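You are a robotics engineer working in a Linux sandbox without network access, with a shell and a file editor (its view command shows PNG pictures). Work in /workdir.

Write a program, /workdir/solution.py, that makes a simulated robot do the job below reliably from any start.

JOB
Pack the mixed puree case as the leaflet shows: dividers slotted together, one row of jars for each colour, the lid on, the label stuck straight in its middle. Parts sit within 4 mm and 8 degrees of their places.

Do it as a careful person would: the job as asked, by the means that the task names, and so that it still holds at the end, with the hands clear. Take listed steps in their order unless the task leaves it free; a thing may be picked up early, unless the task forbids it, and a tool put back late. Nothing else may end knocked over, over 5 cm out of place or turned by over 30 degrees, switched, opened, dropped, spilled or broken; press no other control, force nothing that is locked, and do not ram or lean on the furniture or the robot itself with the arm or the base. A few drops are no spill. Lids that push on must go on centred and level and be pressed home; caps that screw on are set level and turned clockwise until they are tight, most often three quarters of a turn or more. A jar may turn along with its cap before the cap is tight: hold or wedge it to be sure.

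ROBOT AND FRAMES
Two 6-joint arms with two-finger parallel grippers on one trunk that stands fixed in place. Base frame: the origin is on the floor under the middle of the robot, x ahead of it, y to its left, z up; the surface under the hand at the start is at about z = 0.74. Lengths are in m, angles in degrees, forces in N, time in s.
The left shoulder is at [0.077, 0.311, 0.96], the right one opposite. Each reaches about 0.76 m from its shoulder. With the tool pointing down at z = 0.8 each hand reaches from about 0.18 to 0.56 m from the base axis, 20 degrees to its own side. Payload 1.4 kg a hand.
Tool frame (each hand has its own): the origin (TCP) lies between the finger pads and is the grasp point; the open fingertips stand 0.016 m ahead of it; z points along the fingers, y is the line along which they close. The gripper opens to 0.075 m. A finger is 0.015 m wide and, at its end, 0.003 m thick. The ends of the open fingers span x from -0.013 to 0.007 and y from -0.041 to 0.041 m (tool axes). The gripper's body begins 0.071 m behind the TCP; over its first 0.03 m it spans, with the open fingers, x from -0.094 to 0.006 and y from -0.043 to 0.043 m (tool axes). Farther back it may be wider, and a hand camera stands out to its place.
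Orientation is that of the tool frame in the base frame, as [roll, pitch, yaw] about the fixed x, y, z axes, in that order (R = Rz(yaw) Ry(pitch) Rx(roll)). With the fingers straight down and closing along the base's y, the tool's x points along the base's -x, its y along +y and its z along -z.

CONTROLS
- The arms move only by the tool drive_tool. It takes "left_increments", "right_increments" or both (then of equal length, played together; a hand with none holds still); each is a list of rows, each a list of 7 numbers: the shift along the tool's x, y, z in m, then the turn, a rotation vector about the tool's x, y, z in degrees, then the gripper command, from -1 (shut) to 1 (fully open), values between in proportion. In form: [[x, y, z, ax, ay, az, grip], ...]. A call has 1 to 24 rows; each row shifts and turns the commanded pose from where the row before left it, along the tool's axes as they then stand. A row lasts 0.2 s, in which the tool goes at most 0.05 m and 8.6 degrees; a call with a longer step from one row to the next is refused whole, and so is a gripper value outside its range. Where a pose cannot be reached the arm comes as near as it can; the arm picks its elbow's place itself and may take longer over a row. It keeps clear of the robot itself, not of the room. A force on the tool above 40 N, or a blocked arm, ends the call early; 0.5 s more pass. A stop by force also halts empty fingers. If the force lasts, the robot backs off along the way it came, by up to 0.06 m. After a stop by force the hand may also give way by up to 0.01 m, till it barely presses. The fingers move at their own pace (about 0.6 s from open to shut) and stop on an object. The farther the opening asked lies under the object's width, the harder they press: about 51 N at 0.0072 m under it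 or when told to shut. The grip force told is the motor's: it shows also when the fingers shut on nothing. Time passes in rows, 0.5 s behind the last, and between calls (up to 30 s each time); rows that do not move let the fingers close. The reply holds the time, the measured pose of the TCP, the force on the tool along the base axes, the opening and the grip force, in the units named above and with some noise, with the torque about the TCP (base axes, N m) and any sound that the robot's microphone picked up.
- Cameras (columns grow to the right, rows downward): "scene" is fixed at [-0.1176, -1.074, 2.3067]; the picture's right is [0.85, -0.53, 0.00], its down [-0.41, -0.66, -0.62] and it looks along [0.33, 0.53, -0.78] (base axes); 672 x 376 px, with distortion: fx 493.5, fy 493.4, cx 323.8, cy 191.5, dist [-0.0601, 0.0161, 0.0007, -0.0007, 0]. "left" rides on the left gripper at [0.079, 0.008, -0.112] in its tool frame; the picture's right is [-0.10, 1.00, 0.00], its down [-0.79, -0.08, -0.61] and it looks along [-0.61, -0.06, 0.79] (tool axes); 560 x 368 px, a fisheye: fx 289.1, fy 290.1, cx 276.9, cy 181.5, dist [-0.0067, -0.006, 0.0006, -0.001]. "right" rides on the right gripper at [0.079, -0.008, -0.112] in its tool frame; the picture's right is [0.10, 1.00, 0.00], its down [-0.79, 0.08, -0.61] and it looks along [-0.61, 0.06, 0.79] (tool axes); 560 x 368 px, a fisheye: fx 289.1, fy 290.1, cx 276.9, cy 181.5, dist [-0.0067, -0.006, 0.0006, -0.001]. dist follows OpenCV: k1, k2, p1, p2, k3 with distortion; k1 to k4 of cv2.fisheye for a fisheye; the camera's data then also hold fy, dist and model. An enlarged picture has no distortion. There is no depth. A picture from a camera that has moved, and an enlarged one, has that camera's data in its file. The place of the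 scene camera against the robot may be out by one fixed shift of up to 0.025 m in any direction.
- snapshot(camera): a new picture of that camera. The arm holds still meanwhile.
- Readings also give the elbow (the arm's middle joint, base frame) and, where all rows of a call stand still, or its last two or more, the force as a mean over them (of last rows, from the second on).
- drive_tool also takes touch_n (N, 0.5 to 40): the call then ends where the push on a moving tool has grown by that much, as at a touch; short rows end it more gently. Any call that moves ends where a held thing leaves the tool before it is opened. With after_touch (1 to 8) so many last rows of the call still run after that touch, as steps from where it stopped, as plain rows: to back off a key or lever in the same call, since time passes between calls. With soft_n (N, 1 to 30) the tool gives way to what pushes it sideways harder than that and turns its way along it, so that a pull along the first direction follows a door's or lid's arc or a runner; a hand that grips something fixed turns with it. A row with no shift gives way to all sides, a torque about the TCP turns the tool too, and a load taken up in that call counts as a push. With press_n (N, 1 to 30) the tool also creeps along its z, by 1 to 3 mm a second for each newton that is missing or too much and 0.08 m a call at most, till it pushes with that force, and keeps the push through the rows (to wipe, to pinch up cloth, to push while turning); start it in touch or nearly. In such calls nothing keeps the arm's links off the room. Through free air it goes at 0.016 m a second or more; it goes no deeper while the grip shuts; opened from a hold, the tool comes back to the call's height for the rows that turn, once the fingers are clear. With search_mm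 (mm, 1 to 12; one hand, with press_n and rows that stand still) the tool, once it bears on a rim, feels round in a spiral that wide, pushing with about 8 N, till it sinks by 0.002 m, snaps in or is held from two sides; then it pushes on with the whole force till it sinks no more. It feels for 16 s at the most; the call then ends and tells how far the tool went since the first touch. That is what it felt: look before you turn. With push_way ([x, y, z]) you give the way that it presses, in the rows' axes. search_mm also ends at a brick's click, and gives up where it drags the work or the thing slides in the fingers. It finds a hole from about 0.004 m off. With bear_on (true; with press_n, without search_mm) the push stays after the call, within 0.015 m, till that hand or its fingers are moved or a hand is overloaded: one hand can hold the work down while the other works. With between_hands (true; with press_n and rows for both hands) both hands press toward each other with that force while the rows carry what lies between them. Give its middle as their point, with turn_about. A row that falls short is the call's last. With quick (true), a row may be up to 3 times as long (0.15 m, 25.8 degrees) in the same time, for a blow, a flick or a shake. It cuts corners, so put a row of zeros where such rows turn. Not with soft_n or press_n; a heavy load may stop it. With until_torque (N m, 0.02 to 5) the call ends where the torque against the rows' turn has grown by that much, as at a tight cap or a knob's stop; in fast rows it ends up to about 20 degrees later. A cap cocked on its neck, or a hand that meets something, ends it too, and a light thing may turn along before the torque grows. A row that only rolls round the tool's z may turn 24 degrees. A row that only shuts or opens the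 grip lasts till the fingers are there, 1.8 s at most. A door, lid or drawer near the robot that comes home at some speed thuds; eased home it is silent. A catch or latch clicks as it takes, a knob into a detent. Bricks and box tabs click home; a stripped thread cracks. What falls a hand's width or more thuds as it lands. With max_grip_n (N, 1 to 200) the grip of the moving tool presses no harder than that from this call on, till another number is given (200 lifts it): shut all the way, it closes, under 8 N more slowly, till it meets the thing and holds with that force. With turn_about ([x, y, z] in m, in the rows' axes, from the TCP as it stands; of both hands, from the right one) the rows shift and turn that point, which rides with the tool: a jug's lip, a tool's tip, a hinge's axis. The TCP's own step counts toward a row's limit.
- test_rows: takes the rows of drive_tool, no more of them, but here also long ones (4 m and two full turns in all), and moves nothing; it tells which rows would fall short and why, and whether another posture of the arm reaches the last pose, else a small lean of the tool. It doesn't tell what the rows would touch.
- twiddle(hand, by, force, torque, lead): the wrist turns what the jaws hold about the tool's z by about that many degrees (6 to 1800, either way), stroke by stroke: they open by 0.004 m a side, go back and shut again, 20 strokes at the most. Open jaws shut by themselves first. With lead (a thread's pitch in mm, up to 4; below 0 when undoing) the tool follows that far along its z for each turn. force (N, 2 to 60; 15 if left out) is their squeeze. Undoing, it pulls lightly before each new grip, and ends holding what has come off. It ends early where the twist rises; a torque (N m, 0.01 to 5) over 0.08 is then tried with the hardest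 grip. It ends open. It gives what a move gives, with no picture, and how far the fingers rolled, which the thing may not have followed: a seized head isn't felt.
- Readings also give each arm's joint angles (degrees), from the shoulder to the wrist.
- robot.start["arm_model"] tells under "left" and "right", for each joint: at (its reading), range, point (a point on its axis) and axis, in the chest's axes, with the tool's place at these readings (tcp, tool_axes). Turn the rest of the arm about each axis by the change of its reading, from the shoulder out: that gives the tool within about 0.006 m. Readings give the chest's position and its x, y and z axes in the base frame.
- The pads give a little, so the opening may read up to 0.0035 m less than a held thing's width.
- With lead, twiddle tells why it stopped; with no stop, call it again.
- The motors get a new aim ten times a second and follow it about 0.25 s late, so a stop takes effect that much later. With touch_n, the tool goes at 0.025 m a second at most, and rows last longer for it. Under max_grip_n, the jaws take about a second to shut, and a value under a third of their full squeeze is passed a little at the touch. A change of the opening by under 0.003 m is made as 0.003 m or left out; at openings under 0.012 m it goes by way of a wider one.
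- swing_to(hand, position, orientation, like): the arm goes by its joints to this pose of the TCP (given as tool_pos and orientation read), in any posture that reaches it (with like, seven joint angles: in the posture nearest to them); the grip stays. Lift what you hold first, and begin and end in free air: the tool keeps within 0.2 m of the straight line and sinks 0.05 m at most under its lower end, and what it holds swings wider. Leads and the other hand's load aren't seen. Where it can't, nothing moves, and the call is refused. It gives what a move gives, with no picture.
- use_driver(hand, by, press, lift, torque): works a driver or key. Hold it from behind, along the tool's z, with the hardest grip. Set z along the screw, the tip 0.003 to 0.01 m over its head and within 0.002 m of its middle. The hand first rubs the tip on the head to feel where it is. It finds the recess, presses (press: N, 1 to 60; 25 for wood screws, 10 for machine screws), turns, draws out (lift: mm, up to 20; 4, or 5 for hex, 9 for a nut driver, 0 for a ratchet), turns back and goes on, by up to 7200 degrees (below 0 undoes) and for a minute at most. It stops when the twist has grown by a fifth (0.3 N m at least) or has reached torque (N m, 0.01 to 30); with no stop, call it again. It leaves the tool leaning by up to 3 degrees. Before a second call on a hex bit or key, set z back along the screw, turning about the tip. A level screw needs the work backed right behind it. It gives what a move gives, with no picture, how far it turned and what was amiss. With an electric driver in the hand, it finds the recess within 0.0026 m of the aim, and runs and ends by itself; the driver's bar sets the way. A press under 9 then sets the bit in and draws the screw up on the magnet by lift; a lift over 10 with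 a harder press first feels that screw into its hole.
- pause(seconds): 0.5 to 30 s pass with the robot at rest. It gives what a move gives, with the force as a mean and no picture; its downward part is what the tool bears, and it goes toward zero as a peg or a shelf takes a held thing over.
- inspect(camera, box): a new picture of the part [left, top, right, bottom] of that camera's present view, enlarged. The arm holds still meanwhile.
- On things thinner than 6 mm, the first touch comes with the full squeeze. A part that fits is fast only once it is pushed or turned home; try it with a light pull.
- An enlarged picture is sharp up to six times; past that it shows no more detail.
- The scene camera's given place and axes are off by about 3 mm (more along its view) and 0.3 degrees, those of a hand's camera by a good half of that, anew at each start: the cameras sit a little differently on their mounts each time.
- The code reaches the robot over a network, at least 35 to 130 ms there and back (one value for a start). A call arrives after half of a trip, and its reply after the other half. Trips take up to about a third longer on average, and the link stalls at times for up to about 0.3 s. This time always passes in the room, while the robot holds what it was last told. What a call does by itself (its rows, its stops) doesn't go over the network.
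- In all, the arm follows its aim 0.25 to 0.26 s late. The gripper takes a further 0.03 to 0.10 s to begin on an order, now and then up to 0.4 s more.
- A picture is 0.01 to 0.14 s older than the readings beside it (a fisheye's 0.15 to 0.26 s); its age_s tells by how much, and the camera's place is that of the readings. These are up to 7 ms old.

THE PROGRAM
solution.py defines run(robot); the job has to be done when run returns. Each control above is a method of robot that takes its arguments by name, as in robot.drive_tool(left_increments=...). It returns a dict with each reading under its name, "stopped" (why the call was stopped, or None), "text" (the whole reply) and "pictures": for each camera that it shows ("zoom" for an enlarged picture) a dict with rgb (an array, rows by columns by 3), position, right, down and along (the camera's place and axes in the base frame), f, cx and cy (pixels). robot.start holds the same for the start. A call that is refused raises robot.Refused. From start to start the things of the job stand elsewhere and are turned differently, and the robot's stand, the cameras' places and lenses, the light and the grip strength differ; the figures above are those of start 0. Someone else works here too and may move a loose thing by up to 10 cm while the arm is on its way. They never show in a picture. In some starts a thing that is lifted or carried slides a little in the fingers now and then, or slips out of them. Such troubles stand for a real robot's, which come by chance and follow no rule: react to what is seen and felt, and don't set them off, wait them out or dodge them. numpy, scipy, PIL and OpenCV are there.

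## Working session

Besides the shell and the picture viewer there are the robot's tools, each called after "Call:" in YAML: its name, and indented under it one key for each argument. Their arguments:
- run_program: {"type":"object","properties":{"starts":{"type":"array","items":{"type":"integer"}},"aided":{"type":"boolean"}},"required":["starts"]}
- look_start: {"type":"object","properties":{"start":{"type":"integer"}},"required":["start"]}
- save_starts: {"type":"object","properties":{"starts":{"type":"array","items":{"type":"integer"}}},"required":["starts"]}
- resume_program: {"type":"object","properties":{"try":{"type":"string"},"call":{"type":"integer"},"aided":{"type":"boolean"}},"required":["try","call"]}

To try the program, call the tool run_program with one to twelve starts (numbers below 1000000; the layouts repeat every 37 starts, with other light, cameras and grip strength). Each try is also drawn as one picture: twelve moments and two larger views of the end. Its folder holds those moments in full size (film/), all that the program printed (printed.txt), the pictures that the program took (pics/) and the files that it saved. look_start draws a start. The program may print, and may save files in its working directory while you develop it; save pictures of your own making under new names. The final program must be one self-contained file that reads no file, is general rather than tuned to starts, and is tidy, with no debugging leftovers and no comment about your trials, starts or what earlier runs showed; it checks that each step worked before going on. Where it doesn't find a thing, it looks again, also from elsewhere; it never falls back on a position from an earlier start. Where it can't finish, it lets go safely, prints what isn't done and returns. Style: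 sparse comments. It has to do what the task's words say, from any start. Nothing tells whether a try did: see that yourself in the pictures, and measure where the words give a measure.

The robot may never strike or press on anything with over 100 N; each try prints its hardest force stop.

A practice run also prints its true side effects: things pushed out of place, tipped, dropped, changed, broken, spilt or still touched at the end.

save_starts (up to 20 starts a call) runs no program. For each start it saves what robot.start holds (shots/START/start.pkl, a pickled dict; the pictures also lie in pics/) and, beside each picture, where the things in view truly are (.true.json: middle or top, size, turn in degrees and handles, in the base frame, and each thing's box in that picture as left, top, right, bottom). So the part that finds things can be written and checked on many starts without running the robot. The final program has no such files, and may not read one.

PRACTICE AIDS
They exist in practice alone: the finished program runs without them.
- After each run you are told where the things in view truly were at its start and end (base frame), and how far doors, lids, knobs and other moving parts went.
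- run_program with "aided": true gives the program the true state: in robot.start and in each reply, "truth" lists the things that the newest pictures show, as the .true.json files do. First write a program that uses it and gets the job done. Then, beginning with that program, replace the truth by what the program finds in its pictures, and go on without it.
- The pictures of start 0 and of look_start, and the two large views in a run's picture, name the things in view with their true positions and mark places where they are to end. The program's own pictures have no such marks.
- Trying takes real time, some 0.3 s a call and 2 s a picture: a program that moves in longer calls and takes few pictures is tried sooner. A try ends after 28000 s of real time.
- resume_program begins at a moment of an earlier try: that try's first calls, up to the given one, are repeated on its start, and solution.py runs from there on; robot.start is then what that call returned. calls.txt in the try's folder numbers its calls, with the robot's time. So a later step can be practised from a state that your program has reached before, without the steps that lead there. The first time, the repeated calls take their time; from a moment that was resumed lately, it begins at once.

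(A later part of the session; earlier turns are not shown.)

```bash
cd /workdir && cat src/find.py src/models.py src/room.py
```

```text
TABLE = .74
CELL = .003


def floor_grid(z, box=(.1, .9, -.75, .75)):
    x, y = np.meshgrid(np.arange(box[0], box[1], CELL), np.arange(box[2], box[3], CELL), indexing='ij')
    return np.stack([x, y, np.full_like(x, z)], -1)


def peaks(score, count, apart):
    score = score.copy()
    for _ in range(count):
        i, j = np.unravel_index(np.argmax(score), score.shape)
        yield i, j, score[i, j]
        cv2.circle(score, (int(j), int(i)), int(apart / CELL), -9, -1)


def search(shot, z, pattern, box, yaws, count=2):
    """Likely places of a flat pattern: (look, weight, rectangles as x0, x1, y0, y1) at height z."""
    P = floor_grid(z, box)
    maps = {}
    for look, _, _ in pattern:
        value, seen = shot.at(shot.colour(look), P)
        maps[look] = ((2 * value - 1) * seen).astype(np.float32)
    n = int(max(np.hypot(*np.abs(np.reshape(r, (2, 2))).max(1)) for _, _, rects in pattern for r in rects) / CELL) + 1
    u, v = np.mgrid[-n:n + 1, -n:n + 1] * CELL
    scores = []
    for yaw in yaws:
        x, y = u * np.cos(yaw) + v * np.sin(yaw), v * np.cos(yaw) - u * np.sin(yaw)
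        kernels = dict.fromkeys(maps, 0)
        for look, weight, rects in pattern:
            inside = np.any([(x >= r[0]) & (x <= r[1]) & (y >= r[2]) & (y <= r[3]) for r in rects], 0)
            kernels[look] = kernels[look] + weight * inside / inside.sum()
        scores.append(sum(cv2.filter2D(maps[k], -1, kernels[k].astype(np.float32), borderType=cv2.BORDER_CONSTANT)
                          for k in maps))
    scores = np.array(scores) / sum(abs(weight) for _, weight, _ in pattern)
    return [(score, pose([*P[i, j, :2], TABLE], rz(yaws[np.argmax(scores[:, i, j])])))
            for i, j, score in peaks(scores.max(0), count, .05)]


def mirrored(*rects):
    return [r for x0, x1, y0, y1 in rects for r in ((x0, x1, y0, y1), (-x1, -x0, -y1, -y0))]


CASE_PATTERN = [('brown', 1, [(-.1, .1, -.07, .07)]),
                ('brown', 1, mirrored((-.105, .105, .068, .079), (.095, .107, -.078, .078))),
                ('brown', -1.5, mirrored((-.12, .12, .087, .1), (.116, .13, -.09, .09))),
                ('line', .7, mirrored((-.11, .11, .083, .089), (.113, .12, -.085, .085)))]
LID_PATTERN = [('brown', 1, [(-.12, .12, -.06, .06)]), ('teal', 2, mirrored((-.12, .12, .07, .09))),
               ('teal', -.5, mirrored((.13, .15, -.09, .09))), ('brown', -.7, mirrored((.13, .15, -.06, .06)))]
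RACK = [(-.06, .115), (-.03, .115), (0, .0825), (.03, .0825), (.06, .0825)]
RACK_PATTERN = [('line', 2, [(-a, a, y - .002, y + .002) for y, a in RACK]),
                ('line', -1, [(-.08, .08, y + .008, y + .022) for y, _ in RACK[:4]]),
                ('brown', .5, [(-.075, .075, -.06, .06)]),
                ('line', -.7, mirrored((.09, .115, -.003, .003)) + [(s * .1 - .012, s * .1 + .012, y - .003, y + .003)
                                                                   for s in (1, -1) for y in (.03, .06)])]
LABEL_PATTERN = [('white', 1, [(-.035, .035, -.035, .035)]),
                 ('white', -1, mirrored((-.045, .045, .042, .052), (.042, .049, -.045, .045)))]


def block(x0, x1, y0, y1, z0, z1):
    return np.array([[x0 + x1, y0 + y1, z0 + z1], [x1 - x0, y1 - y0, z1 - z0]]) / 2


def mix(shot, weights):
    return shot.rgb @ np.float32(weights)


class Thing:
    """A thing's edges for the cameras and its solids for the hands, in its own frame."""
    z, strong, noise, enough, weight = TABLE, .25, 1., 30, 0.
    lift, likely, near, share = 0., .3, 1., .7

    def maps(self, shot):
        return [shot.blue]


class Case(Thing):
    name, pattern, level, yaws = 'case', CASE_PATTERN, .815, range(0, 180, 5)
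    A, B, H, FLOOR, PITCH = .1125, .084, .075, .004, .057
    solids = [block(-.1205, .1205, -.088, .088, 0, FLOOR), block(-.1205, .1205, B, .088, 0, H),
              block(-.1205, .1205, -.088, -B, 0, H), block(A, .1205, -.088, .088, 0, H), block(-.1205, -A, -.088, .088, 0, H)]

    def edges(self, eye):
        a, b, h = self.A, self.B, self.H
        E = [edge([-a + .004, s * b, h], [a - .004, s * b, h], [0, s, 0]) for s in (1, -1)]
        E += [edge([s * a, y0, h], [s * a, y1, h], [s, 0, 0]) for s in (1, -1)
              for y0, y1 in ((-b + .003, -.035), (-.021, .021), (.035, b - .003))]
        return np.concatenate(E)


class Strip(Thing):
    """The origin is the middle of the top edge."""
    enough, weight = 12, .01

    def __init__(self, index):
        self.index, self.long = index, index < 2
        self.name = f'{"long" if self.long else "short"} strip {index + 1 - 2 * (not self.long)}'
        self.a, self.h = (.115, .048) if self.long else (.0825, .05)
        self.in_rack = pose([0, RACK[index][0], .008 + self.h])
        self.solids = [block(-self.a, self.a, -.0015, .0015, -self.h, 0)]

    def top(self):
        cuts = [-.111, -.064, -.05, -.007, .007, .05, .064, .111] if self.long else [-.079, .079]
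        return np.concatenate([edge([x0, 0, 0], [x1, 0, 0], [0, 1, 0], 0, .003) for x0, x1 in zip(cuts[::2], cuts[1::2])])

    def ends(self, eye, depth):
        E = []
        for s in (1, -1):
            y = np.sign(eye[1]) * (.0015 if s * eye[0] < self.a else -.0015)
            E.append(edge([s * self.a, y, -.004], [s * self.a, y, -depth], [-s, 0, 0], 1, step=.003))
        return np.concatenate(E)

    def edges(self, eye):
        return np.r_[self.top(), self.ends(eye, .03)]

    def maps(self, shot):
        return [shot.blue, 1.5 * mix(shot, [1, 0, -1])]


def moved(E, T):
    return np.c_[apply(T, E[:, :3]), E[:, 3:6] @ T[:3, :3].T, E[:, 6:9] @ T[:3, :3].T, E[:, 9:]]


class Rack(Thing):
    name, pattern, level, yaws = 'rack', RACK_PATTERN, .797, range(-140, -40, 3)
    solids = [block(-.078, .078, -.078, .078, 0, .008), block(-.058, .058, -.073, .073, 0, .026)]
    enough, maps = 15, Strip.maps

    def __init__(self, strips):
        self.strips = list(strips)

    def edges(self, eye):
        return np.concatenate([moved(s.edges(apply(inv(s.in_rack), eye)), s.in_rack) for s in self.strips])


class Jar(Thing):
    PROFILE = [(.068, 0), (.068, .021), (.0665, .022), (.055, .022), (.046, .0255), (.004, .0255), (0, .022), (0, 0)]
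    MIX = {'purple': [[.2, -.9, .2], [.5, 0, .5]], 'green': [[-.1, .5, -.8], [0, 1, 0]], 'orange': [[.5, -.2, -.6], [.8, 0, 0]]}
    strong, noise, enough, weight = .15, 1.5, 16, .17
    solids = [block(-.02, .02, -.02, .02, 0, .068)]

    def __init__(self, colour, index):
        self.colour, self.name = colour, f'{colour} jar {index + 1}'

    def edges(self, eye):
        t = np.linspace(0, 2 * np.pi, 48, endpoint=False)
        out, round_ = np.c_[np.cos(t), np.sin(t), 0 * t], np.c_[-np.sin(t), np.cos(t), 0 * t]
        E = [np.c_[r * out + [0, 0, z], round_, -out, np.zeros((48, 2))] for z, r in self.PROFILE[1:-1]]
        for z0, z1, r in ((.056, .066, .022), (.006, .044, .0255)):
            for s in (1, -1):
                a = np.arctan2(eye[1], eye[0]) + s * np.arccos(min(1, r / np.hypot(*eye[:2])))
                n = np.array([np.cos(a), np.sin(a), 0])
                E.append(edge(r * n + [0, 0, z0], r * n + [0, 0, z1], -n, step=.003))
        E = np.concatenate(E)
        ray = [0, 0, .04] - eye
        across = np.linalg.svd(ray[None])[2][1:]
        flat = (E[:, :3] - eye) @ across.T / ((E[:, :3] - eye) @ ray)[:, None] * (ray @ ray)
        hull = ConvexHull(flat).equations
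        gap = flat @ hull[:, :2].T + hull[:, 2]
        normal = hull[np.argmax(gap, 1), :2] @ across
        tangent = E[:, 3:6] @ across.T @ across
        along = abs((normal * tangent).sum(1)) < .25 * np.linalg.norm(tangent, axis=1)
        E[:, 6:9] = -normal
        cap = np.c_[.0213 * out + [0, 0, .0677], round_, -out, np.ones(48), np.zeros(48)]
        return np.r_[E[(gap.max(1) > -.00008) & along], cap[out @ -ray > .4 * np.hypot(*ray[:2])]]

    def maps(self, shot):
        return [mix(shot, weights) for weights in self.MIX[self.colour]]


class Lid(Thing):
    """The origin is the middle of the top face."""
    name, pattern, level, yaws = 'lid', LID_PATTERN, .7965, range(0, 180, 5)
    A, B, BAND, H = .125, .0927, .0705, .028
    z, lift, strong, weight = .7965, .001, .1, .05
    solids = [block(-A, A, -B, B, -H, 0)]

    def edges(self, eye):
        a, b, c, h = self.A, self.B, self.BAND, self.H
        E = []
        for s in (1, -1):
            E += [edge([-a + .004, s * y, 0], [a - .004, s * y, 0], [0, side, 0], step=.007) for y, side in ((c, -s), (b, s))]
            E += [edge([s * a, t * (c + .003), 0], [s * a, t * (b - .003), 0], [s, 0, 0]) for t in (1, -1)]
            if s * eye[1] > b + .04:
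                E.append(edge([-a + .004, s * b, -h], [a - .004, s * b, -h], [0, 0, 1], step=.01))
            if s * eye[0] > a + .04:
                E.append(edge([s * a, -b + .004, -h], [s * a, b - .004, -h], [0, 0, 1], step=.01))
            elif s * eye[0] < a - .01:
                E.append(edge([s * a, -c + .004, 0], [s * a, c - .004, 0], [-s, 0, 0]))
        return np.concatenate(E)

    def maps(self, shot):
        return [mix(shot, [1, -1, 0])]


class Label(Thing):
    """The origin is the label's middle; y points to the top of its text."""
    name, pattern, level, yaws = 'label', LABEL_PATTERN, .815, range(-126, -50, 6)
    A, B = .038, .038
    z, lift, enough, strong, noise, near, share = .815, .002, 40, .4, 2., .28, .8
    solids = [block(-.052, .052, -.012, .085, -.075, 0), block(-A, A, -B, B, -.001, 0)]

    def edges(self, eye):
        a, b = self.A, self.B
        return np.concatenate([e for s in (1, -1) for e in (
            edge([-a + .002, s * b, 0], [a - .002, s * b, 0], [0, -s, 0], step=.003),
            edge([s * a, -b + .002, 0], [s * a, b - .002, 0], [-s, 0, 0], step=.003))])


def fit_thing(shot, thing, T, cov):
    """Track a thing from its likely pose in the camera; None where the picture doesn't bear it out."""
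    fit = track(shot, T, thing.edges(inv(T)[:3, 3]), thing.maps(shot), shot.free, cov, thing.strong, thing.noise)
    return fit if fit and fit['count'] >= thing.enough else None


def find_jars(shots, colour, count=6):
    """Places where the pictures agree on a cap of that colour, with the share of agreement."""
    top = floor_grid(TABLE + .068)
    r = np.hypot(*np.mgrid[-11:12, -11:12]) * CELL
    disc, ring = [(m / m.sum()).astype(np.float32) for m in (r < .0185, (r > .026) & (r < .032))]
    total, weight, views = 0, 1e-6, 0
    for shot in shots:
        cap, seen = shot.at(shot.colour(colour), top)
        eye = shot.camera()[:3, 3]
        slant = (eye[2] - top[..., 2]) / np.linalg.norm(top - eye, axis=-1)
        w = (cv2.filter2D(seen.astype(np.float32), -1, disc) > .97) * (slant > .42) * slant ** 2
        body, below = shot.at(shot.colour('tinted'), top - [0, 0, .045])
        score = cv2.filter2D(cap, -1, disc) - .3 * cv2.filter2D(cap * seen, -1, ring) - .5 * (1 - body) * below
        total, weight, views = total + w * score, weight + w, views + (w > 0)
    score = (total / (weight + .05)).astype(np.float32)
    return [(v, top[i, j, :2], views[i, j]) for i, j, v in peaks(score, count, .045)]


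@lru_cache(None)
def hand_balls(hand, millimetres):
    """Spheres (x, y, z, radius) that cover the hand at an opening, in the tool's frame."""
    levels, backs, thicks = np.array(FINGER[::-1]).T
    balls = []
    for z in (.016, .012, .007, .002, -.003, -.009, -.016, -.024, -.033, -.043, -.053, -.063):
        back, thick = np.interp(z, levels, backs), np.interp(z, levels, thicks)
        for s in np.linspace(0, 1, 3 + int(-back / .012)):
            balls += [[.006 + s * (back - .006), side * (millimetres / 2000 + y), z, 0]
                      for side in (1, -1) for y in (0, thick * (1 - .4 * s))]
    balls += [[x, y, z, .008] for x in np.linspace(-.086, -.002, 7) for y in np.linspace(-.038, .038, 7) for z in (-.077, -.095)]
    balls += [[x, .008 * SIDE[hand], z, r] for x, z, r in ((.079, -.112, .016), (.088, -.124, .018), (.06, -.13, .014),
                                                          (.04, -.135, .014), (.02, -.135, .014))]
    return np.array(balls + [[-.044, 0, -.125, .04], [-.044, 0, -.166, .04]])


def outline_balls(solids):
    """Points on the edges of some blocks."""
    points = []
    for centre, half in solids:
        for axis in range(3):
            line = np.linspace(-1, 1, int(half[axis] / .006) + 2)
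            points += [centre + half * np.roll([s, u, v], axis) for s in line for u in (1, -1) for v in (1, -1)]
    return np.c_[points, np.zeros(len(points))]


def carry(T, balls):
    return np.c_[apply(T, balls[:, :3]), balls[:, 3]]


def arm_balls(hand, q):
    origins = chain(hand, q)[0]
    points = [a + s * (b - a) for a, b, n in ((origins[2], origins[3], 6), (origins[3], origins[4], 2))
              for s in np.linspace(0, 1, n)]
    return np.c_[points, np.full(len(points), .042)]


def body_gap(hand, balls):
    """How far a hand keeps from its own shoulder and from the robot's post."""
    x, y, _, r = balls.T
    shoulder = np.hypot(x - .06, y - .3 * SIDE[hand]) - .085
    return (np.minimum(shoulder, np.hypot(x, np.maximum(abs(y) - .06, 0)) - .135) - r).min()


class Room:
    """What stands around a hand: blocks, jars and the other arm."""

    def __init__(self, blocks, jars, balls):
        self.turns = np.array([T[:3, :3] for T, _ in blocks])
        self.centres = np.array([apply(T, solid[0]) for T, solid in blocks])
        self.halves = np.array([solid[1] for _, solid in blocks])
        self.jars, self.balls = np.reshape(jars, (-1, 3)), balls

    def gap(self, balls, floor=TABLE):
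        P, r = balls[:, :3], balls[:, 3]
        gaps = [(P[:, 2] - r).min() - floor]
        d = abs((P - self.centres[:, None]) @ self.turns) - self.halves[:, None]
        gaps.append((np.linalg.norm(np.maximum(d, 0), axis=2) + np.minimum(d.max(2), 0) - r).min())
        low = P[:, 2] - r < .87
        if len(self.jars) and low.any():
            d = P[low] - self.jars[:, None]
            for radius, height in ((.0255, .052), (.022, .068)):
                out, up = np.hypot(d[..., 0], d[..., 1]) - radius, d[..., 2] - height
                gaps.append((np.hypot(np.maximum(out, 0), np.maximum(up, 0)) + np.minimum(np.maximum(out, up), 0) - r[low]).min())
        if len(self.balls):
            gaps.append((cdist(P[::3], self.balls[:, :3]) - r[::3, None] - self.balls[:, 3]).min() - .025)
        return min(gaps)
```

```bash
cd /workdir && cat src/bench.py src/strips.py
```

```text
D = np.radians
ROUGH = np.diag([.007, .007, .01, .04, .04, .05]) ** 2
WIDE = [(.28, .45, 1., 8, 8), (.44, .32, .99, 5, 10), (.28, .14, 1., -12, 8)]
MORE = [(.42, .46, .98, -45, 15), (.42, .12, .98, 35, 15), (.54, .3, .98, -15, 22), (.36, .3, 1., 50, 12), (.36, .3, 1., -50, 12)]


def yaw_of(T):
    return np.arctan2(T[1, 0], T[0, 0])


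def radial(hand, P):
    return np.arctan2(P[1] - .3 * SIDE[hand], P[0] - .06)


def raised(T, by):
    return shifted(T, [0, 0, by])


class Bench:
    """Knows where things are, and moves the arms among them."""

    def __init__(self, robot):
        self.robot = robot
        self.arms = {hand: Arm(robot, hand) for hand in SIDE}
        self.left, self.right = self.arms['left'], self.arms['right']
        self.cal = Calibration(self.arms)
        self.strips = [Strip(i) for i in range(5)]
        self.case, self.rack, self.lid, self.label = Case(), Rack(self.strips), Lid(), Label()
        self.jars, self.standing, self.packed, self.walls = [], [], {}, []

    def where(self, thing):
        if thing in self.packed:
            return self.where(self.case) @ self.packed[thing]
        if thing in self.rack.strips:
            return self.where(self.rack) @ thing.in_rack
        return self.cal.place(thing.name)

    def stand(self, thing, T, spread=.008):
        self.cal.put(thing.name, pose([*T[:2, 3], thing.z], T[:3, :3]), spread, height=thing.lift)
        if thing not in self.standing:
            self.standing.append(thing)

    def other(self, arm):
        return self.left if arm is self.right else self.right

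    def room(self, arm, skip=(), alone=False):
        things = self.standing + list(self.packed) + (self.rack.strips if self.rack in self.standing else [])
        things = [(t, self.where(t)) for t in things if t not in skip]
        blocks = [(T, s) for t, T in things if not isinstance(t, Jar) for s in t.solids] + self.walls
        blocks.append((pose(), block(-.3, .09, -.2, .2, 0, 1.6)))
        other = self.other(arm)
        balls = [] if alone else np.r_[self.balls(other, other.link())[::4], arm_balls(other.hand, other.link())]
        return Room(blocks, [T[:3, 3] for t, T in things if isinstance(t, Jar)], balls)

    def balls(self, arm, q):
        own = hand_balls(arm.hand, round(arm.opening * 1000))
        if arm.held:
            own = np.r_[own, carry(arm.in_hand, outline_balls(arm.held.solids))]
        return np.r_[carry(true_tool(arm.hand, q, arm.err), own), arm_balls(arm.hand, q)]

    def gap(self, arm, room, q):
        balls = self.balls(arm, q)
        return min(room.gap(balls), body_gap(arm.hand, balls[:-8]))

    def leeway(self, arm, room, T, opening):
        balls = carry(T, hand_balls(arm.hand, round(opening * 1000)))
        return min(room.gap(balls), body_gap(arm.hand, balls) - .005)

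    def fits(self, arm, room, T, opening, margin):
        return self.leeway(arm, room, T, opening) > margin

    def reaches(self, arm, T, rise=0.):
        return ik(arm.hand, T)[1] > -.5 and all(arm.solve(raised(T, z))[1] > .06 for z in {0., rise})

    def take(self, arm, thing):
        arm.held, arm.in_hand = thing, inv(arm.tool()) @ self.where(thing)

    def let_go(self, arm, opening):
        arm.held = None
        arm.fingers(opening, rows=3)

    def travel(self, arm, T):
        """Go to a pose by the joints, round whatever is in the way."""
        if not arm.synced:
            arm.sync()
        (b, space), a, A = arm.solve(T), arm.link(), arm.tool()
        if space < -.05:
            raise Trouble('a pose is out of reach')
        room = self.room(arm)
        need = min(.02, self.gap(arm, room, a) - .002, self.gap(arm, room, b) - .002)
        yaw = (a[0] + b[0]) / 2
        hub = pose([.06 + .34 * np.cos(yaw), .3 * SIDE[arm.hand] + .34 * np.sin(yaw), .98], aim(yaw, .4))
        best = None
        for vias in ([], [raised(A, .04), raised(T, .04)], [hub], [raised(A, .04), hub, raised(T, .04)],
                     [raised(A, .08), hub, raised(T, .08)]):
            stops = [a] + [q for q, space in map(arm.solve, vias) if space > 0] + [b]
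            path = []
            for p, q in zip(stops, stops[1:]):
                far = np.linalg.norm(fk(arm.hand, q)[:3, 3] - fk(arm.hand, p)[:3, 3])
                n = int(max(abs(q - p).max() / .09, far / .03)) + 2
                s = np.arange(1, n + 1) / n
                path += [p + (q - p) * k for k in .5 * s + .5 * s * s * (3 - 2 * s)]
            gap = min(self.gap(arm, room, q) for q in path)
            if best is None or gap > best[0]:
                best = gap, path
            if gap >= need:
                break
        if best[0] < min(need, .004) - .002:
            raise Trouble('there is no free way for the arm')
        arm.follow(best[1], still=2)

    def post(self, arm, x, y, z, heading, tilt):
        side = SIDE[arm.hand]
        return pose([x, y * side, z], aim(D(heading) * side, D(tilt)))

    def park(self, arm):
        T = self.post(arm, *WIDE[0])
        if np.linalg.norm(arm.tool()[:3, 3] - T[:3, 3]) > .03:
            self.travel(arm, T)

    def picture(self, arm):
        reply = self.robot.snapshot(camera=arm.hand)
        return Shot(reply['pictures'][arm.hand], arm)

    def viewpoint(self, arm, P, dist, turn, lean):
        """A free pose that shows a point from about that distance, side and slant."""
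        room = self.room(arm)
        options = sorted((abs(dl) / 20 + abs(dt) / 40 + abs(dd) / .06, dl, dt, dd) for dl in range(-25, 45, 5)
                         for dt in range(-90, 91, 15) for dd in (0, -.04, .04, .08, .14, .2))
        for _, dl, dt, dd in options:
            h, l = radial(arm.hand, P) + D(turn + dt), D(lean + dl)
            R = aim(h, l - D(22))
            eye = P - (dist + dd) * np.array([np.sin(l) * np.cos(h), np.sin(l) * np.sin(h), -np.cos(l)])
            T = pose(eye - R @ arm.mount[:3, 3], R)
            if min(T[2, 3], eye[2] - .01) > .855 and self.reaches(arm, T) and self.gap(arm, room, arm.solve(T)[0]) > .025:
                return T
        raise Trouble('there is nowhere to look from')

    def look(self, arm, P, dist=.24, turn=0, lean=30):
        self.travel(arm, self.viewpoint(arm, np.asarray(P), dist, turn, lean))
        return self.picture(arm)

    def check(self, shot, thing, share=.6):
        """Whether the picture shows a standing thing where it should be; refines all that is known."""
        T, cov = self.cal.expect(shot, thing.name)
        fit = fit_thing(shot, thing, T, 2 * cov)
        ok = bool(fit) and fit['share'] > share and fit['odd'] < 5
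        LOG('check', shot.hand, thing.name, fit)
        if ok:
            self.cal.learn(shot, thing.name, fit)
        return ok

    def spot(self, thing, shots, box=(.1, .95, -.8, .7)):
        """Find a thing anew in some pictures."""
        found = [(v, T, shot) for shot in shots for v, T in search(shot, thing.level, thing.pattern, box, D(thing.yaws))]
        for value, T, shot in sorted(found, key=lambda f: -f[0])[:4]:
            T = pose([*T[:2, 3], thing.z], T[:3, :3])
            fit = fit_thing(shot, thing, inv(shot.camera()) @ T, ROUGH) if value > thing.likely else None
            LOG('spot', shot.hand, thing.name, fit, value, T)
            if fit and fit['share'] > thing.share:
                self.stand(thing, T, .03)
                if np.linalg.norm(fit['T'][:3, 3]) < thing.near:
                    self.cal.learn(shot, thing.name, fit)
                return True
        return False

    def seek(self, arm, thing, shots=(), **options):
        """Find a thing in the given pictures, else from other places."""
        if self.spot(thing, shots, **options):
            return
        for view in WIDE + MORE:
            self.travel(arm, self.post(arm, *view))
            if self.spot(thing, [self.picture(arm)], **options):
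                return
        raise Trouble(f'the {thing.name} is not to be seen')

    def confirm(self, arm, thing, shot):
        if not self.check(shot, thing):
            self.seek(arm, thing, [shot])

    def tour(self, arm, views):
        shots = []
        for view in views:
            self.travel(arm, self.post(arm, *view))
            shots.append(self.picture(arm))
        return shots

    def circle(self, arm, thing, views):
        shots = []
        for turn, lean, dist in views:
            shots.append(self.look(arm, [*self.where(thing)[:2, 3], thing.level], dist, turn, lean))
            self.confirm(arm, thing, shots[-1])
        return shots

    def count_jars(self, shots):
        """List the jars that stand on the table."""
        self.standing = [t for t in self.standing if not isinstance(t, Jar)]
        for colour in Jar.MIX:
            free = [jar for jar in self.jars if jar.colour == colour and jar not in self.packed]
            for value, p, _ in find_jars(shots, colour, 10):
                covered = any((abs(apply(inv(self.where(t)), [*p, 0])[:2]) < [.125, .095]).all()
                              for t in (self.lid, self.case) if t in self.standing)
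                if free and value > .45 and not covered:
                    self.stand(free[0], pose([*p, TABLE]))
                    near = sorted(shots, key=lambda s: np.linalg.norm(s.camera()[:2, 3] - p))
                    if sum(self.check(shot, free[0], .65) for shot in near):
                        free.pop(0)
                    else:
                        self.standing.remove(free[0])
        return all(jar in self.standing or jar in self.packed for jar in self.jars)

    def survey(self):
        left, right = self.left, self.right
        self.jars = [Jar(colour, i) for colour in Jar.MIX for i in range(4)]
        seen_left = self.tour(left, WIDE[:1])
        wide = self.tour(right, WIDE)
        self.seek(right, self.case, wide)
        close = self.circle(right, self.case, [(0, 28, .26), (55, 28, .24), (-50, 28, .24), (0, 48, .22), (15, 20, .19)])
        for shot in wide:
            self.check(shot, self.case)
        self.seek(right, self.rack, wide)
        close += self.circle(right, self.rack, [(0, 30, .22)])
        self.seek(right, self.lid, wide + close[-1:])
        self.park(right)
        seen_left += self.tour(left, WIDE[1:])
        seen_left += self.circle(left, self.case, [(0, 45, .28), (-40, 45, .28), (35, 35, .26)])
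        for shot in seen_left[:3]:
            self.check(shot, self.case)
        seen_left += self.tour(left, MORE[:2])
        self.seek(left, self.label, seen_left)
        seen_left += self.circle(left, self.label, [(0, 35, .18)])
        shots = wide + close + seen_left
        if not self.count_jars(shots):
            shots += self.tour(left, MORE[2:])
            self.count_jars(shots)
        C = self.where(self.case)
        self.far_side = np.sign(C[0, 1] + .3 * C[1, 1])
        self.ground = np.array([self.where(t)[:2, 3] for t in self.standing])


TIP = pose([-.001, 0, .016])
HALF_TURN = pose(R=rz(np.pi))


class Dividers(Bench):
    """Takes the strips from their rack and slots them into the case."""

    def seat(self, strip):
        c = self.case
        if strip.long:
            return pose([0, (strip.index - .5) * c.PITCH, c.FLOOR + strip.h])
        return pose([(strip.index - 3) * c.PITCH, 0, c.FLOOR + strip.h], rz(np.pi / 2))

    def plan_strip(self, strip, case=None):
        """The hand's pose on the strip and the strip's pose in the case; None if it's out of reach."""
        arm = self.right
        start, end = self.where(strip), (self.where(self.case) if case is None else case) @ self.seat(strip)
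        room = self.room(arm, [strip], alone=True)
        there = room if case is None else self.packed_room(case, self.strips[:strip.index])
        options = [(abs(tilt - 13) / 15 + back / .04, tilt, back) for tilt in range(0, 51, 5)
                   for back in ((.016, .0285, .04, .075) if strip.long else (.005, .057))]
        for _, tilt, back in sorted(options):
            G = pose([-back, 0, -.017], aim(0, D(tilt))) @ inv(TIP)
            picks = [F for F in (pose(), HALF_TURN) if self.reaches(arm, start @ F @ G, .085)
                     and self.fits(arm, room, start @ F @ G, .02, .003)]
            puts = [F for F in (pose(), HALF_TURN) if picks and self.reaches(arm, end @ F @ G, .09)
                    and self.fits(arm, there, end @ F @ G, .012, .003)]
            if puts:
                A, B = [max(ways, key=lambda F: arm.solve(T @ F @ G)[1]) for ways, T in ((picks, start), (puts, end))]
                return A @ G, self.seat(strip) @ B @ A
        return None

    def packed_room(self, case, strips):
        blocks = [(case, s) for s in self.case.solids] + [(case @ self.seat(s), s.solids[0]) for s in strips]
        return Room(blocks, [], [])

    def fetch_strip(self, strip):
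        arm = self.right
        arm.fingers(.075)
        self.confirm(arm, self.rack, self.look(arm, self.where(strip)[:3, 3], .2, 0, 28))
        plan = self.plan_strip(strip)
        if plan is None:
            raise Trouble(f'the place of the {strip.name} is out of reach')
        G, seat = plan
        arm.fingers(.02)
        self.travel(arm, raised(self.where(strip) @ G, .04))
        if not self.check(self.picture(arm), self.rack, .5):
            raise Trouble('the rack is not where it was')
        T = self.where(strip) @ G
        arm.line(T, .008)
        arm.settle(T, .0012)
        if not .001 < arm.fingers(0, 50, 4) < .005:
            raise Trouble(f'the fingers missed the {strip.name}')
        self.take(arm, strip)
        self.rack.strips.remove(strip)
        self.picture(arm)
        arm.line(raised(arm.tool(), .075), .012)
        return seat

    def slot_strip(self, strip, seat):
        """Dip the near end in, move it to its wall, then level the strip and lower it."""
        arm, rim = self.right, self.case.H - self.case.FLOOR
        near = np.sign(arm.in_hand[0, 0])
        corner = pose([near * strip.a, 0, -strip.h])

        def goal(height, out=0., lean=0.):
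            T = self.where(self.case) @ seat @ corner @ pose([near * out, 0, height], ry(near * lean))
            return T @ inv(corner) @ inv(arm.in_hand)
        lean = .014 / (2 * strip.a)
        self.travel(arm, goal(rim + .016, -.0015, lean))
        if not self.check(self.picture(arm), self.case, .5):
            raise Trouble('the case is not where it was')
        point = apply(arm.in_hand, corner[:3, 3])
        arm.line(goal(rim + .004, -.0015, lean), .004)
        arm.settle(goal(rim + .004, -.0015, lean), .0012, point)
        LOG('hover', arm.miss(goal(rim + .004, -.0015, lean), point)[0] * 1e3)
        arm.through([goal(rim - .005, -.0015, lean), goal(rim - .007, .0025, lean), goal(rim - .011, .002)], .003)
        LOG('entered', arm.miss(goal(rim - .011, .002), point)[0] * 1e3)
        self.picture(arm)
        for height in (rim - .028, 0):
            arm.line(goal(height, .0005), .005)
            LOG('down', height, arm.miss(goal(height, .0005), point)[0] * 1e3)
            if arm.miss(goal(height))[0][2] < -.008:
                raise Trouble(f'the {strip.name} is caught on its way in')
        arm.fingers(.014)
        arm.held = None
        self.packed[strip] = seat
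        self.cal.loosen('case')
        arm.line(raised(arm.tool(), .07), .012)

    def pack_strip(self, strip):
        self.slot_strip(strip, self.fetch_strip(strip))
        self.right.fingers(.075)
        self.confirm(self.right, self.case, self.look(self.right, self.where(self.case)[:3, 3] + [0, 0, .06], .22, 0, 25))
```

```bash
cd /workdir && cat src/jars.py src/x3.py src/dbg.py tools/sim.py tools/stubs.py tools/dev.py tools/t_truth.py tools/b.sh tools/build.sh tools/simall.sh
```

```text
PAD = pose([-.004, 0, .008])
TILTS = (8, 16, 24, 32, 40, 48, 56, 64)
WIDE_JAWS, EASED_JAWS = .064, .048


def on_cap(P, heading, tilt):
    """The hand's pose on the cap of a jar that stands at P."""
    return pose(np.add(P, [0, 0, .0645]), aim(heading, D(tilt))) @ inv(PAD)


class Jars(Dividers):
    """Carries the jars into their cells, by way of the table where no one arm can."""

    def cells(self, colour):
        c = self.case
        row = self.far_side * (1 - list(Jar.MIX).index(colour))
        return [pose([(i - 1.5) * c.PITCH, row * c.PITCH, c.FLOOR]) for i in range(4)]

    def holds(self, arm, room, P, opening, drops=(0,), rise=.095):
        """For each tilt, the best way to hold a jar at P: its cost, heading and height."""
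        ways = {}
        if np.hypot(P[0] - .06, P[1] - .3 * SIDE[arm.hand]) > .73:
            return ways
        for tilt in TILTS:
            for turn in range(-90, 91, 10):
                heading = radial(arm.hand, P) + D(turn)
                T = on_cap(P, heading, tilt)
                cost = abs(turn) / 90 + abs(tilt - 16) / 30
                if cost > ways.get(tilt, [9])[0] or not self.reaches(arm, T, rise):
                    continue
                for drop in drops:
                    gap = self.leeway(arm, room, raised(T, drop), opening)
                    if gap > .0008:
                        total = cost + drop / .006 + .003 / gap
                        ways[tilt] = min(ways.get(tilt, (9,)), (total, heading, drop))
        return {tilt: way for tilt, way in ways.items() if len(way) == 3}

    def picks(self, jar, P=None):
        P = self.where(jar)[:3, 3] if P is None else P
        return {(arm, tilt): way for arm in self.arms.values()
                for tilt, way in self.holds(arm, self.room(arm, [jar], True), P, WIDE_JAWS + .004).items()}

    def puts(self, cell):
        P = (self.where(self.case) @ cell)[:3, 3]
        return {(arm, tilt): way for arm in self.arms.values()
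                for tilt, way in self.holds(arm, self.room(arm, alone=True), P, EASED_JAWS - .002, np.arange(0, .019, .003), .09).items()}

    def free_spots(self, jar):
        """Clear places on the table, well inside the ground that the job's things stood on."""
        room = self.room(self.left, [jar], True)
        hull = ConvexHull(self.ground).equations
        spots = [np.array([x, y, TABLE]) for x in np.arange(.25, self.where(self.case)[0, 3] + .03, .025)
                 for y in np.arange(-.25, .45, .025)]
        return [P for P in spots if (hull[:, :2] @ P[:2] + hull[:, 2]).max() < 0
                and room.gap(np.array([[*P[:2], z, .0255] for z in (.75, .79)]), 0) > .035]

    def plan_detour(self, jar, picks, puts):
        """A spot where one hold can set the jar down and another can take it on."""
        def rough(P):
            return min(max(np.hypot(P[0] - .06, P[1] - .3 * SIDE[arm.hand]), .38) for arm, _ in picks) ** 2 + \
                min(max(np.hypot(P[0] - .06, P[1] - .3 * SIDE[arm.hand]), .38) for arm, _ in puts) ** 2
        plans = []
        for P in sorted(self.free_spots(jar), key=rough)[:40:2]:
            there = self.picks(jar, P)
            first, second = [[(ways[k][0] + there[k][0], k) for k in ways if k in there] for ways in (picks, puts)]
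            if first and second:
                cost, key = min(first, key=lambda way: way[0])
                plans.append((cost + min(way[0] for way in second), key, P, there[key][1]))
            if len(plans) == 4:
                break
        return min(plans, key=lambda plan: plan[0])[1:] if plans else None

    def lift_jar(self, arm, jar, heading, tilt):
        self.park(self.other(arm))
        arm.fingers(WIDE_JAWS)
        self.travel(arm, raised(on_cap(self.where(jar)[:3, 3], heading, tilt), .05))
        self.cal.loosen(jar.name)
        if not self.check(self.picture(arm), jar):
            raise Trouble(f'the {jar.name} is not where it was')
        T = on_cap(self.where(jar)[:3, 3], heading, tilt)
        arm.line(T, .008)
        LOG('on cap', arm.miss(T)[0] * 1e3)
        arm.settle(T, .0015)
        width = arm.fingers(0, 45, 4)
        LOG('width', width)
        if not .038 < width < .047:
            raise Trouble(f'the fingers missed the {jar.name}')
        self.take(arm, jar)
        self.standing.remove(jar)
        self.measure_held(self.picture(arm))
        arm.line(raised(arm.tool(), .09), .012)

    def measure_held(self, shot):
        arm, jar = shot.arm, shot.arm.held
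        spread = np.diag([.003, .003, .003, .04, .04, .001]) ** 2
        fit = fit_thing(shot, jar, inv(arm.mount) @ arm.in_hand, spread)
        LOG('held', jar.name, fit)
        if fit and fit['share'] > .6:
            arm.in_hand = arm.mount @ fit['T']
        return bool(fit) and fit['share'] > .6

    def upright(self, arm, P, heading):
        """The hand's pose that has the held jar standing at P."""
        axis = arm.in_hand[:3, 2]
        tilt = np.arctan2(-axis[0], -axis[2])
        R = aim(heading, tilt)
        return pose(P - R @ arm.in_hand[:3, 3], R)

    def cell_jar(self, arm, jar, cell, heading, drop):
        def goal(height):
            return self.upright(arm, (self.where(self.case) @ cell)[:3, 3] + [0, 0, height], heading)
        self.travel(arm, goal(.088))
        shot = self.picture(arm)
        self.measure_held(shot)
        if not self.check(shot, self.case, .5):
            raise Trouble('the case is not where it was')
        point = arm.in_hand[:3, 3]
        arm.line(goal(.076), .004)
        arm.settle(goal(.076), .0012, point)
        LOG('hover', arm.miss(goal(.076), point)[0] * 1e3)
        for height in (.035, drop):
            arm.line(goal(height), .005)
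            LOG('down', height, arm.miss(goal(height), point)[0] * 1e3)
            if arm.miss(goal(height))[0][2] < -.008:
                raise Trouble(f'the {jar.name} is caught on its way in')
        self.let_go(arm, EASED_JAWS)
        self.packed[jar] = cell
        self.cal.loosen('case')
        arm.line(raised(arm.tool(), .06), .01)
        self.check(self.picture(arm), self.case, .5)

    def stand_jar(self, arm, jar, P, heading):
        self.travel(arm, self.upright(arm, P + [0, 0, .088], heading))
        self.measure_held(self.picture(arm))
        arm.through([self.upright(arm, P + [0, 0, z], heading) for z in (.012, -.001)], .007)
        self.let_go(arm, WIDE_JAWS)
        self.stand(jar, pose(P))
        arm.line(raised(arm.tool(), .06), .01)
        if not self.check(self.picture(arm), jar):
            raise Trouble(f'the {jar.name} does not stand where it was put')

    def pack_jar(self, colour):
        """Bring one jar of a colour into its row, or a step nearer to it."""
        jars = [jar for jar in self.standing if isinstance(jar, Jar) and jar.colour == colour]
        cells = [c for c in self.cells(colour) if not any(np.allclose(c, T) for T in self.packed.values())]
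        picks, puts = [self.picks(jar) for jar in jars], [self.puts(cell) for cell in cells]
        best = [[min(((a[k][0] + b[k][0], k) for k in a if k in b), key=lambda way: way[0], default=(15, None))
                 for b in puts] for a in picks]
        costs = np.array([[way[0] for way in row] for row in best])
        i, j = min(zip(*linear_sum_assignment(costs)), key=lambda pair: costs[pair] + 50 * (not picks[pair[0]]))
        key = best[i][j][1]
        if key:
            LOG('direct', jars[i].name, key[0].hand, key[1], picks[i][key], puts[j][key], cells[j][:2, 3] * 1e3)
            self.lift_jar(key[0], jars[i], picks[i][key][1], key[1])
            self.cell_jar(key[0], jars[i], cells[j], *puts[j][key][1:])
            return
        plan = picks[i] and puts[j] and self.plan_detour(jars[i], picks[i], puts[j])
        if not plan:
            raise Trouble(f'there is no way to bring the {jars[i].name} to its cell')
        key, P, heading = plan
        LOG('detour', jars[i].name, key[0].hand, key[1], P * 1e3)
        self.lift_jar(key[0], jars[i], picks[i][key][1], key[1])
        self.stand_jar(key[0], jars[i], P, heading)


def run(robot):
    job = Jars(robot)
    job.survey()
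    job.park(job.left)
    for strip in job.strips:
        job.pack_strip(strip)
    for colour in Jar.MIX:
        for _ in range(10):
            if any(jar.colour == colour and jar not in job.packed for jar in job.jars):
                job.pack_jar(colour)
    job.park(job.left)
    job.right.fingers(.075)
    job.look(job.right, job.where(job.case)[:3, 3] + [0, 0, .05], .22, 0, 20)


import pickle, traceback
np.set_printoptions(precision=1, suppress=True, linewidth=200)
SHOTS = []
def LOG(*a):
    out = []
    for x in a:
        if isinstance(x, dict): out.append('n%d/%d odd%.1f d%s %s' % (x['count'], x['seen'].sum(), x['odd'], x['shift'][:3] * 1e3, np.degrees(x['shift'][3:])))
        elif isinstance(x, np.ndarray) and x.shape == (4, 4): out.append('(%.4f %.4f %.4f|%s)' % (*x[:3, 3], Rot.from_matrix(x[:3, :3]).as_euler('xyz', degrees=True)))
        elif isinstance(x, (float, np.floating)): out.append('%.4g' % x)
        else: out.append(str(x))
    if a[0] == 'check' and a[3] is None: return
    with open('log.txt', 'a') as f: f.write('#%d ' % len(SHOTS) + ' '.join(out) + '\n')
def _picture(self, arm):
    reply = self.robot.snapshot(camera=arm.hand)
    s = Shot(reply['pictures'][arm.hand], arm)
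    SHOTS.append(dict(tag='', truth=reply.get('truth'), tool=arm.tool(), in_hand=arm.in_hand, hand=arm.hand, pic=s.pic, opening=arm.opening, link=s.link, mount=arm.mount, err=arm.err.copy(),
                      held={h: (a.held.name, a.tool() @ a.in_hand) for h, a in self.arms.items() if a.held},
                      things={t.name: self.where(t) for t in self.standing + list(self.packed)}))
    return s
Bench.picture = _picture
_init = Shot.__init__
def _shot(self, pic, arm):
    _init(self, pic, arm); self.pic = pic
Shot.__init__ = _shot
_run = run
def run(robot):
    try: _run(robot)
    except Exception: LOG(traceback.format_exc()); print(traceback.format_exc().splitlines()[-1][:150])
    pickle.dump(dict(log=SHOTS, truth=robot.start.get('truth')), open('log.pkl', 'wb'))
"""offline kinematic mock: python3 tools/sim.py [-v] starts...  (runs solution.py w/o dbg, perception bypassed)"""
import sys,json,pickle,traceback,time,os
import numpy as np
np.set_printoptions(precision=1,suppress=True,linewidth=200)
src=open('/workdir/solution.py').read().split('\nimport pickle, traceback')[0]
verbose='-v' in sys.argv
g={'LOG':(lambda *a:print('  ',*[('%.4g'%x if isinstance(x,float) else x) for x in a]) if verbose else None)}
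exec(compile(src,'solution.py','exec'),g);globals().update({k:v for k,v in g.items() if not k.startswith('__')})
class Refused(Exception): pass
class Fake:
    Refused=Refused
    def __init__(s,start):
        s.start=pickle.load(open(f'/workdir/shots/{start}/start.pkl','rb'))
        s.cmd={h:reading(s.start,h) for h in SIDE};s.q={h:ik(h,s.cmd[h])[0] for h in SIDE};s.open={h:.075 for h in SIDE};s.calls=0;s.rows=0;s.pics=0;s.worst=[]
    def reply(s):
        r={'stopped':None,'text':''}
        for h in SIDE:
            T=fk(h,s.q[h]);r[h+'_tool_pos']=T[:3,3];r[h+'_orientation']=Rot.from_matrix(T[:3,:3]).as_euler('xyz',degrees=True);r[h+'_opening']=s.open[h];r[h+'_wrist_force']=[0,0,0]
        s.calls+=1;return r
    def drive_tool(s,left_increments=None,right_increments=None,**o):
        for h,rows in (('left',left_increments),('right',right_increments)):
            if not rows: continue
            assert 1<=len(rows)<=24
            arm=s.job.arms[h]
            for r in rows:
                assert np.linalg.norm(r[:3])<=.05 and np.linalg.norm(r[3:6])<=8.6 and -1<=r[6]<=1,r
                s.cmd[h]=nudge(s.cmd[h],np.r_[r[:3],np.radians(r[3:6])]);qc=ik(h,s.cmd[h])[0];qc=qc-arm.sag(qc)
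                f=np.radians([[.3,1.1,.7,.65,.65,.7],[.3,1.1,1.1,.55,.65,.65]])
                s.q[h]=np.clip(s.q[h],qc-f[0],qc+f[1]);s.rows+=1
                want=(r[6]+1)/2*.075
                s.open[h]=max(want,s.width(h) if want<.001 else 0)
        return s.reply()
    def width(s,h):
        arm=s.job.arms[h]
        if arm.held: t=arm.held
        else:
            P=apply(fk(h,s.q[h]),[0,0,.012]);things=s.job.standing+s.job.rack.strips+list(s.job.packed)
            def dist(t):
                p=apply(inv(s.job.where(t)),P);return min(np.linalg.norm(np.maximum(abs(p-c)-hh,0)) for c,hh in t.solids)
            t=min(things,key=dist)
            if dist(t)>.006: return 0.
        return {Strip:.0023,Jar:.042,Lid:.026,Label:.0001,Case:.007,Rack:.01}[type(t)]
    def swing_to(s,hand,position,orientation):
        s.cmd[hand]=pose(position,Rot.from_euler('xyz',orientation,degrees=True).as_matrix());return s.reply()
    def pause(s,seconds): return s.reply()
class Pic:
    def __init__(s,arm): s.arm,s.hand=arm,arm.hand;s.C=arm.tool()@arm.mount
    def camera(s): return s.C
def layout(start):
    real=f'/workdir/layouts/{start%37}.pkl'
    if os.path.exists(real): return pickle.load(open(real,'rb'))
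    t=json.load(open(f'/workdir/shots/{start}/pics/000_scene.true.json'));t=t if isinstance(t,list) else t['things']
    P=lambda k,z=.74:pose([*k['centre'][:2],z],rz(np.radians(k['yaw'])));rng=np.random.default_rng(start)
    L={'case':P(t[0]),'rack':P(t[3])};c,r=L['case'][:3,3],L['rack'][:3,3]
    L['lid']=pose([r[0]+.225,min(r[1]-.06,c[1]-.3),.7965],rz(np.radians(rng.uniform(80,100))))
    jars=[np.array(k['centre'][:2]) for k in t[6:]]
    for _ in range(999):
        p=np.array([c[0]+rng.uniform(.13,.22),c[1]+rng.uniform(.34,.45)])
        if all(np.linalg.norm(p+[.02,0]-j)>.11 for j in jars): break
    L['label']=pose([*p,.815],rz(np.radians(rng.uniform(-100,-80))))
    while len(jars)<12:
        p=c[:2]+rng.uniform([-.17,-.2],[.15,.5])
        if all(np.linalg.norm(p-j)>.09 for j in jars) and all((abs(apply(inv(L[k]),[*p,0])[:2])>m).any() for k,m in (('case',[.165,.133]),('rack',[.16,.12]),('lid',[.17,.14]),('label',[.1,.13]))): jars.append(p)
    for i,k in enumerate(rng.permutation(12)): L[f'{list(Jar.MIX)[i//4]} jar {i%4+1}']=pose([*jars[k],.74])
    return L
def simulate(start):
    robot=Fake(start);L=layout(start)
    init=Bench.__init__
    def new(self,r): init(self,r);r.job=self
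    def picture(self,arm): robot.pics+=1;return Pic(arm)
    def spot(self,thing,shots,**o):
        if thing not in self.standing: self.stand(thing,L[thing.name])
        return True
    def count(self,shots,*a,**o):
        for j in self.jars:
            if j not in self.standing and j not in self.packed: self.stand(j,L[j.name])
        return True
    Bench.__init__,Bench.picture,Bench.check,Bench.spot,Bench.count_jars=new,picture,lambda *a,**k:True,spot,count
    if os.path.exists('/workdir/tools/stubs.py'): exec(open('/workdir/tools/stubs.py').read(),g)
    t=time.time();log=[];old=g['LOG'];g['LOG']=lambda *a:(log.append(a),old(*a))
    try: g['run'](robot);out='ok'
    except Exception as e: out=traceback.format_exc()[-900:] if verbose or not isinstance(e,Trouble) else repr(e)+' '+'>'.join(f.name for f in traceback.extract_tb(e.__traceback__)[2:])
    Bench.__init__=init;g['LOG']=old
    drops=[round(a[5][2]*1e3) for a in log if a[0]=='direct']
    print(start,np.round(L['case'][:2,3]*1e3),round(np.degrees(yaw_of(L['case']))),out,'| calls',robot.calls,'pics',robot.pics,'detours',sum(a[0]=='detour' for a in log),'drops',drops,*[a[1:] for a in log if a[0]=='note'],'%.0fs'%(time.time()-t),flush=True)
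if __name__=='__main__':
    for s in [int(a) for a in sys.argv[1:] if a!='-v']: simulate(s)
Jars.measure_held = lambda self, shot: True
import sys,pickle,json,glob
import numpy as np,cv2
from PIL import Image
np.set_printoptions(precision=3,suppress=True,linewidth=200)
def load(*names):
    g={}
    exec(''.join(open(f'/workdir/src/{n}.py').read() for n in names),g)
    return g
def grid(ims,cols,out='/tmp/m.png',scale=1):
    ims=[cv2.resize(i,None,fx=scale,fy=scale,interpolation=cv2.INTER_AREA if scale<1 else cv2.INTER_CUBIC) if scale!=1 else i for i in ims]
    ims=[np.dstack([i]*3) if i.ndim==2 else i for i in ims]
    h=max(i.shape[0] for i in ims);w=max(i.shape[1] for i in ims)
    W=np.zeros((h*((len(ims)+cols-1)//cols),w*cols,3),np.uint8)
    for k,i in enumerate(ims): W[k//cols*h:k//cols*h+i.shape[0],k%cols*w:k%cols*w+i.shape[1]]=np.clip(i,0,255)
    Image.fromarray(W).save(out)
def dots(im,uv,col=(255,0,255),s=1):
    for u,v in np.asarray(uv).reshape(-1,2):
        u=int(round((u+.5)*s-.5));v=int(round((v+.5)*s-.5))
        if 0<=u<im.shape[1] and 0<=v<im.shape[0]: im[v:v+2,u:u+2]=col
    return im
class FakeArm:
    def __init__(s,hand,mount): s.hand,s.mount,s.err,s.q,s.play,s.opening=hand,mount,np.zeros(24),np.zeros(6),np.zeros(6),.075
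    def moved_to(s,q): pass
def shots(g,path):
    L=pickle.load(open(path,'rb'));arms={};out=[]
    for e in L['log']:
        a=arms.setdefault(e['hand'],FakeArm(e['hand'],e['mount']));a.opening=e['opening'];a.q=e['link']
        s=g['Shot'](e['pic'],a);s.tag=e['tag'];out.append(s)
    return arms,out,L.get('truth')
from t_label import *
def err(path,ks=None):
    L=pickle.load(open(path,'rb'))['log']
    for k,e in enumerate(L):
        if not e['held'] or e['hand'] not in e['held'] or not e['truth']: continue
        name,T=e['held'][e['hand']];c=e['things']['case']
        tc=[t for t in e['truth'] if 'case' in t['name']]
        kind='strip' if 'strip' in name else 'jar' if 'jar' in name else name
        cand=[t for t in e['truth'] if kind in t['name']]
        if not cand: continue
        mid=apply(T,[0,0,(-.024 if 'long' in name else -.025) if kind=='strip' else .034])
        t=min(cand,key=lambda t:np.linalg.norm(np.array(t['centre'])-mid))
        d=np.array(t['centre'])-mid
        dc=np.array(tc[0]['centre'])-c[:3,3]-[0,0,.0375] if tc else d*np.nan
        print(k,name,'z%.3f'%mid[2],'true-belief',d*1e3,'case',dc*1e3,'rel(own axes)',T[:3,:3].T@(d-dc)*1e3,{k:v for k,v in t.items() if k not in('name','centre','box','size','what')} if ks else '')
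if __name__=='__main__':
    np.set_printoptions(precision=1)
    err(sys.argv[1],len(sys.argv)>2)
cd /workdir; tools/build.sh kin view track shot arm world find models room bench strips jars "$@" dbg && python3 tools/mock.py
#!/bin/bash
cd /workdir/src; cat $(for n in "$@"; do echo $n.py; done) > ../solution.py
cd /workdir; export OMP_NUM_THREADS=1 OPENBLAS_NUM_THREADS=1
python3 tools/sim.py 0 1 2 3 4 5 6 7 8 9 > /tmp/s1.txt 2>&1 &
python3 tools/sim.py 10 11 12 13 14 15 16 17 18 19 > /tmp/s2.txt 2>&1; wait; cat /tmp/s1.txt /tmp/s2.txt | cut -c1-${1:-230}
```

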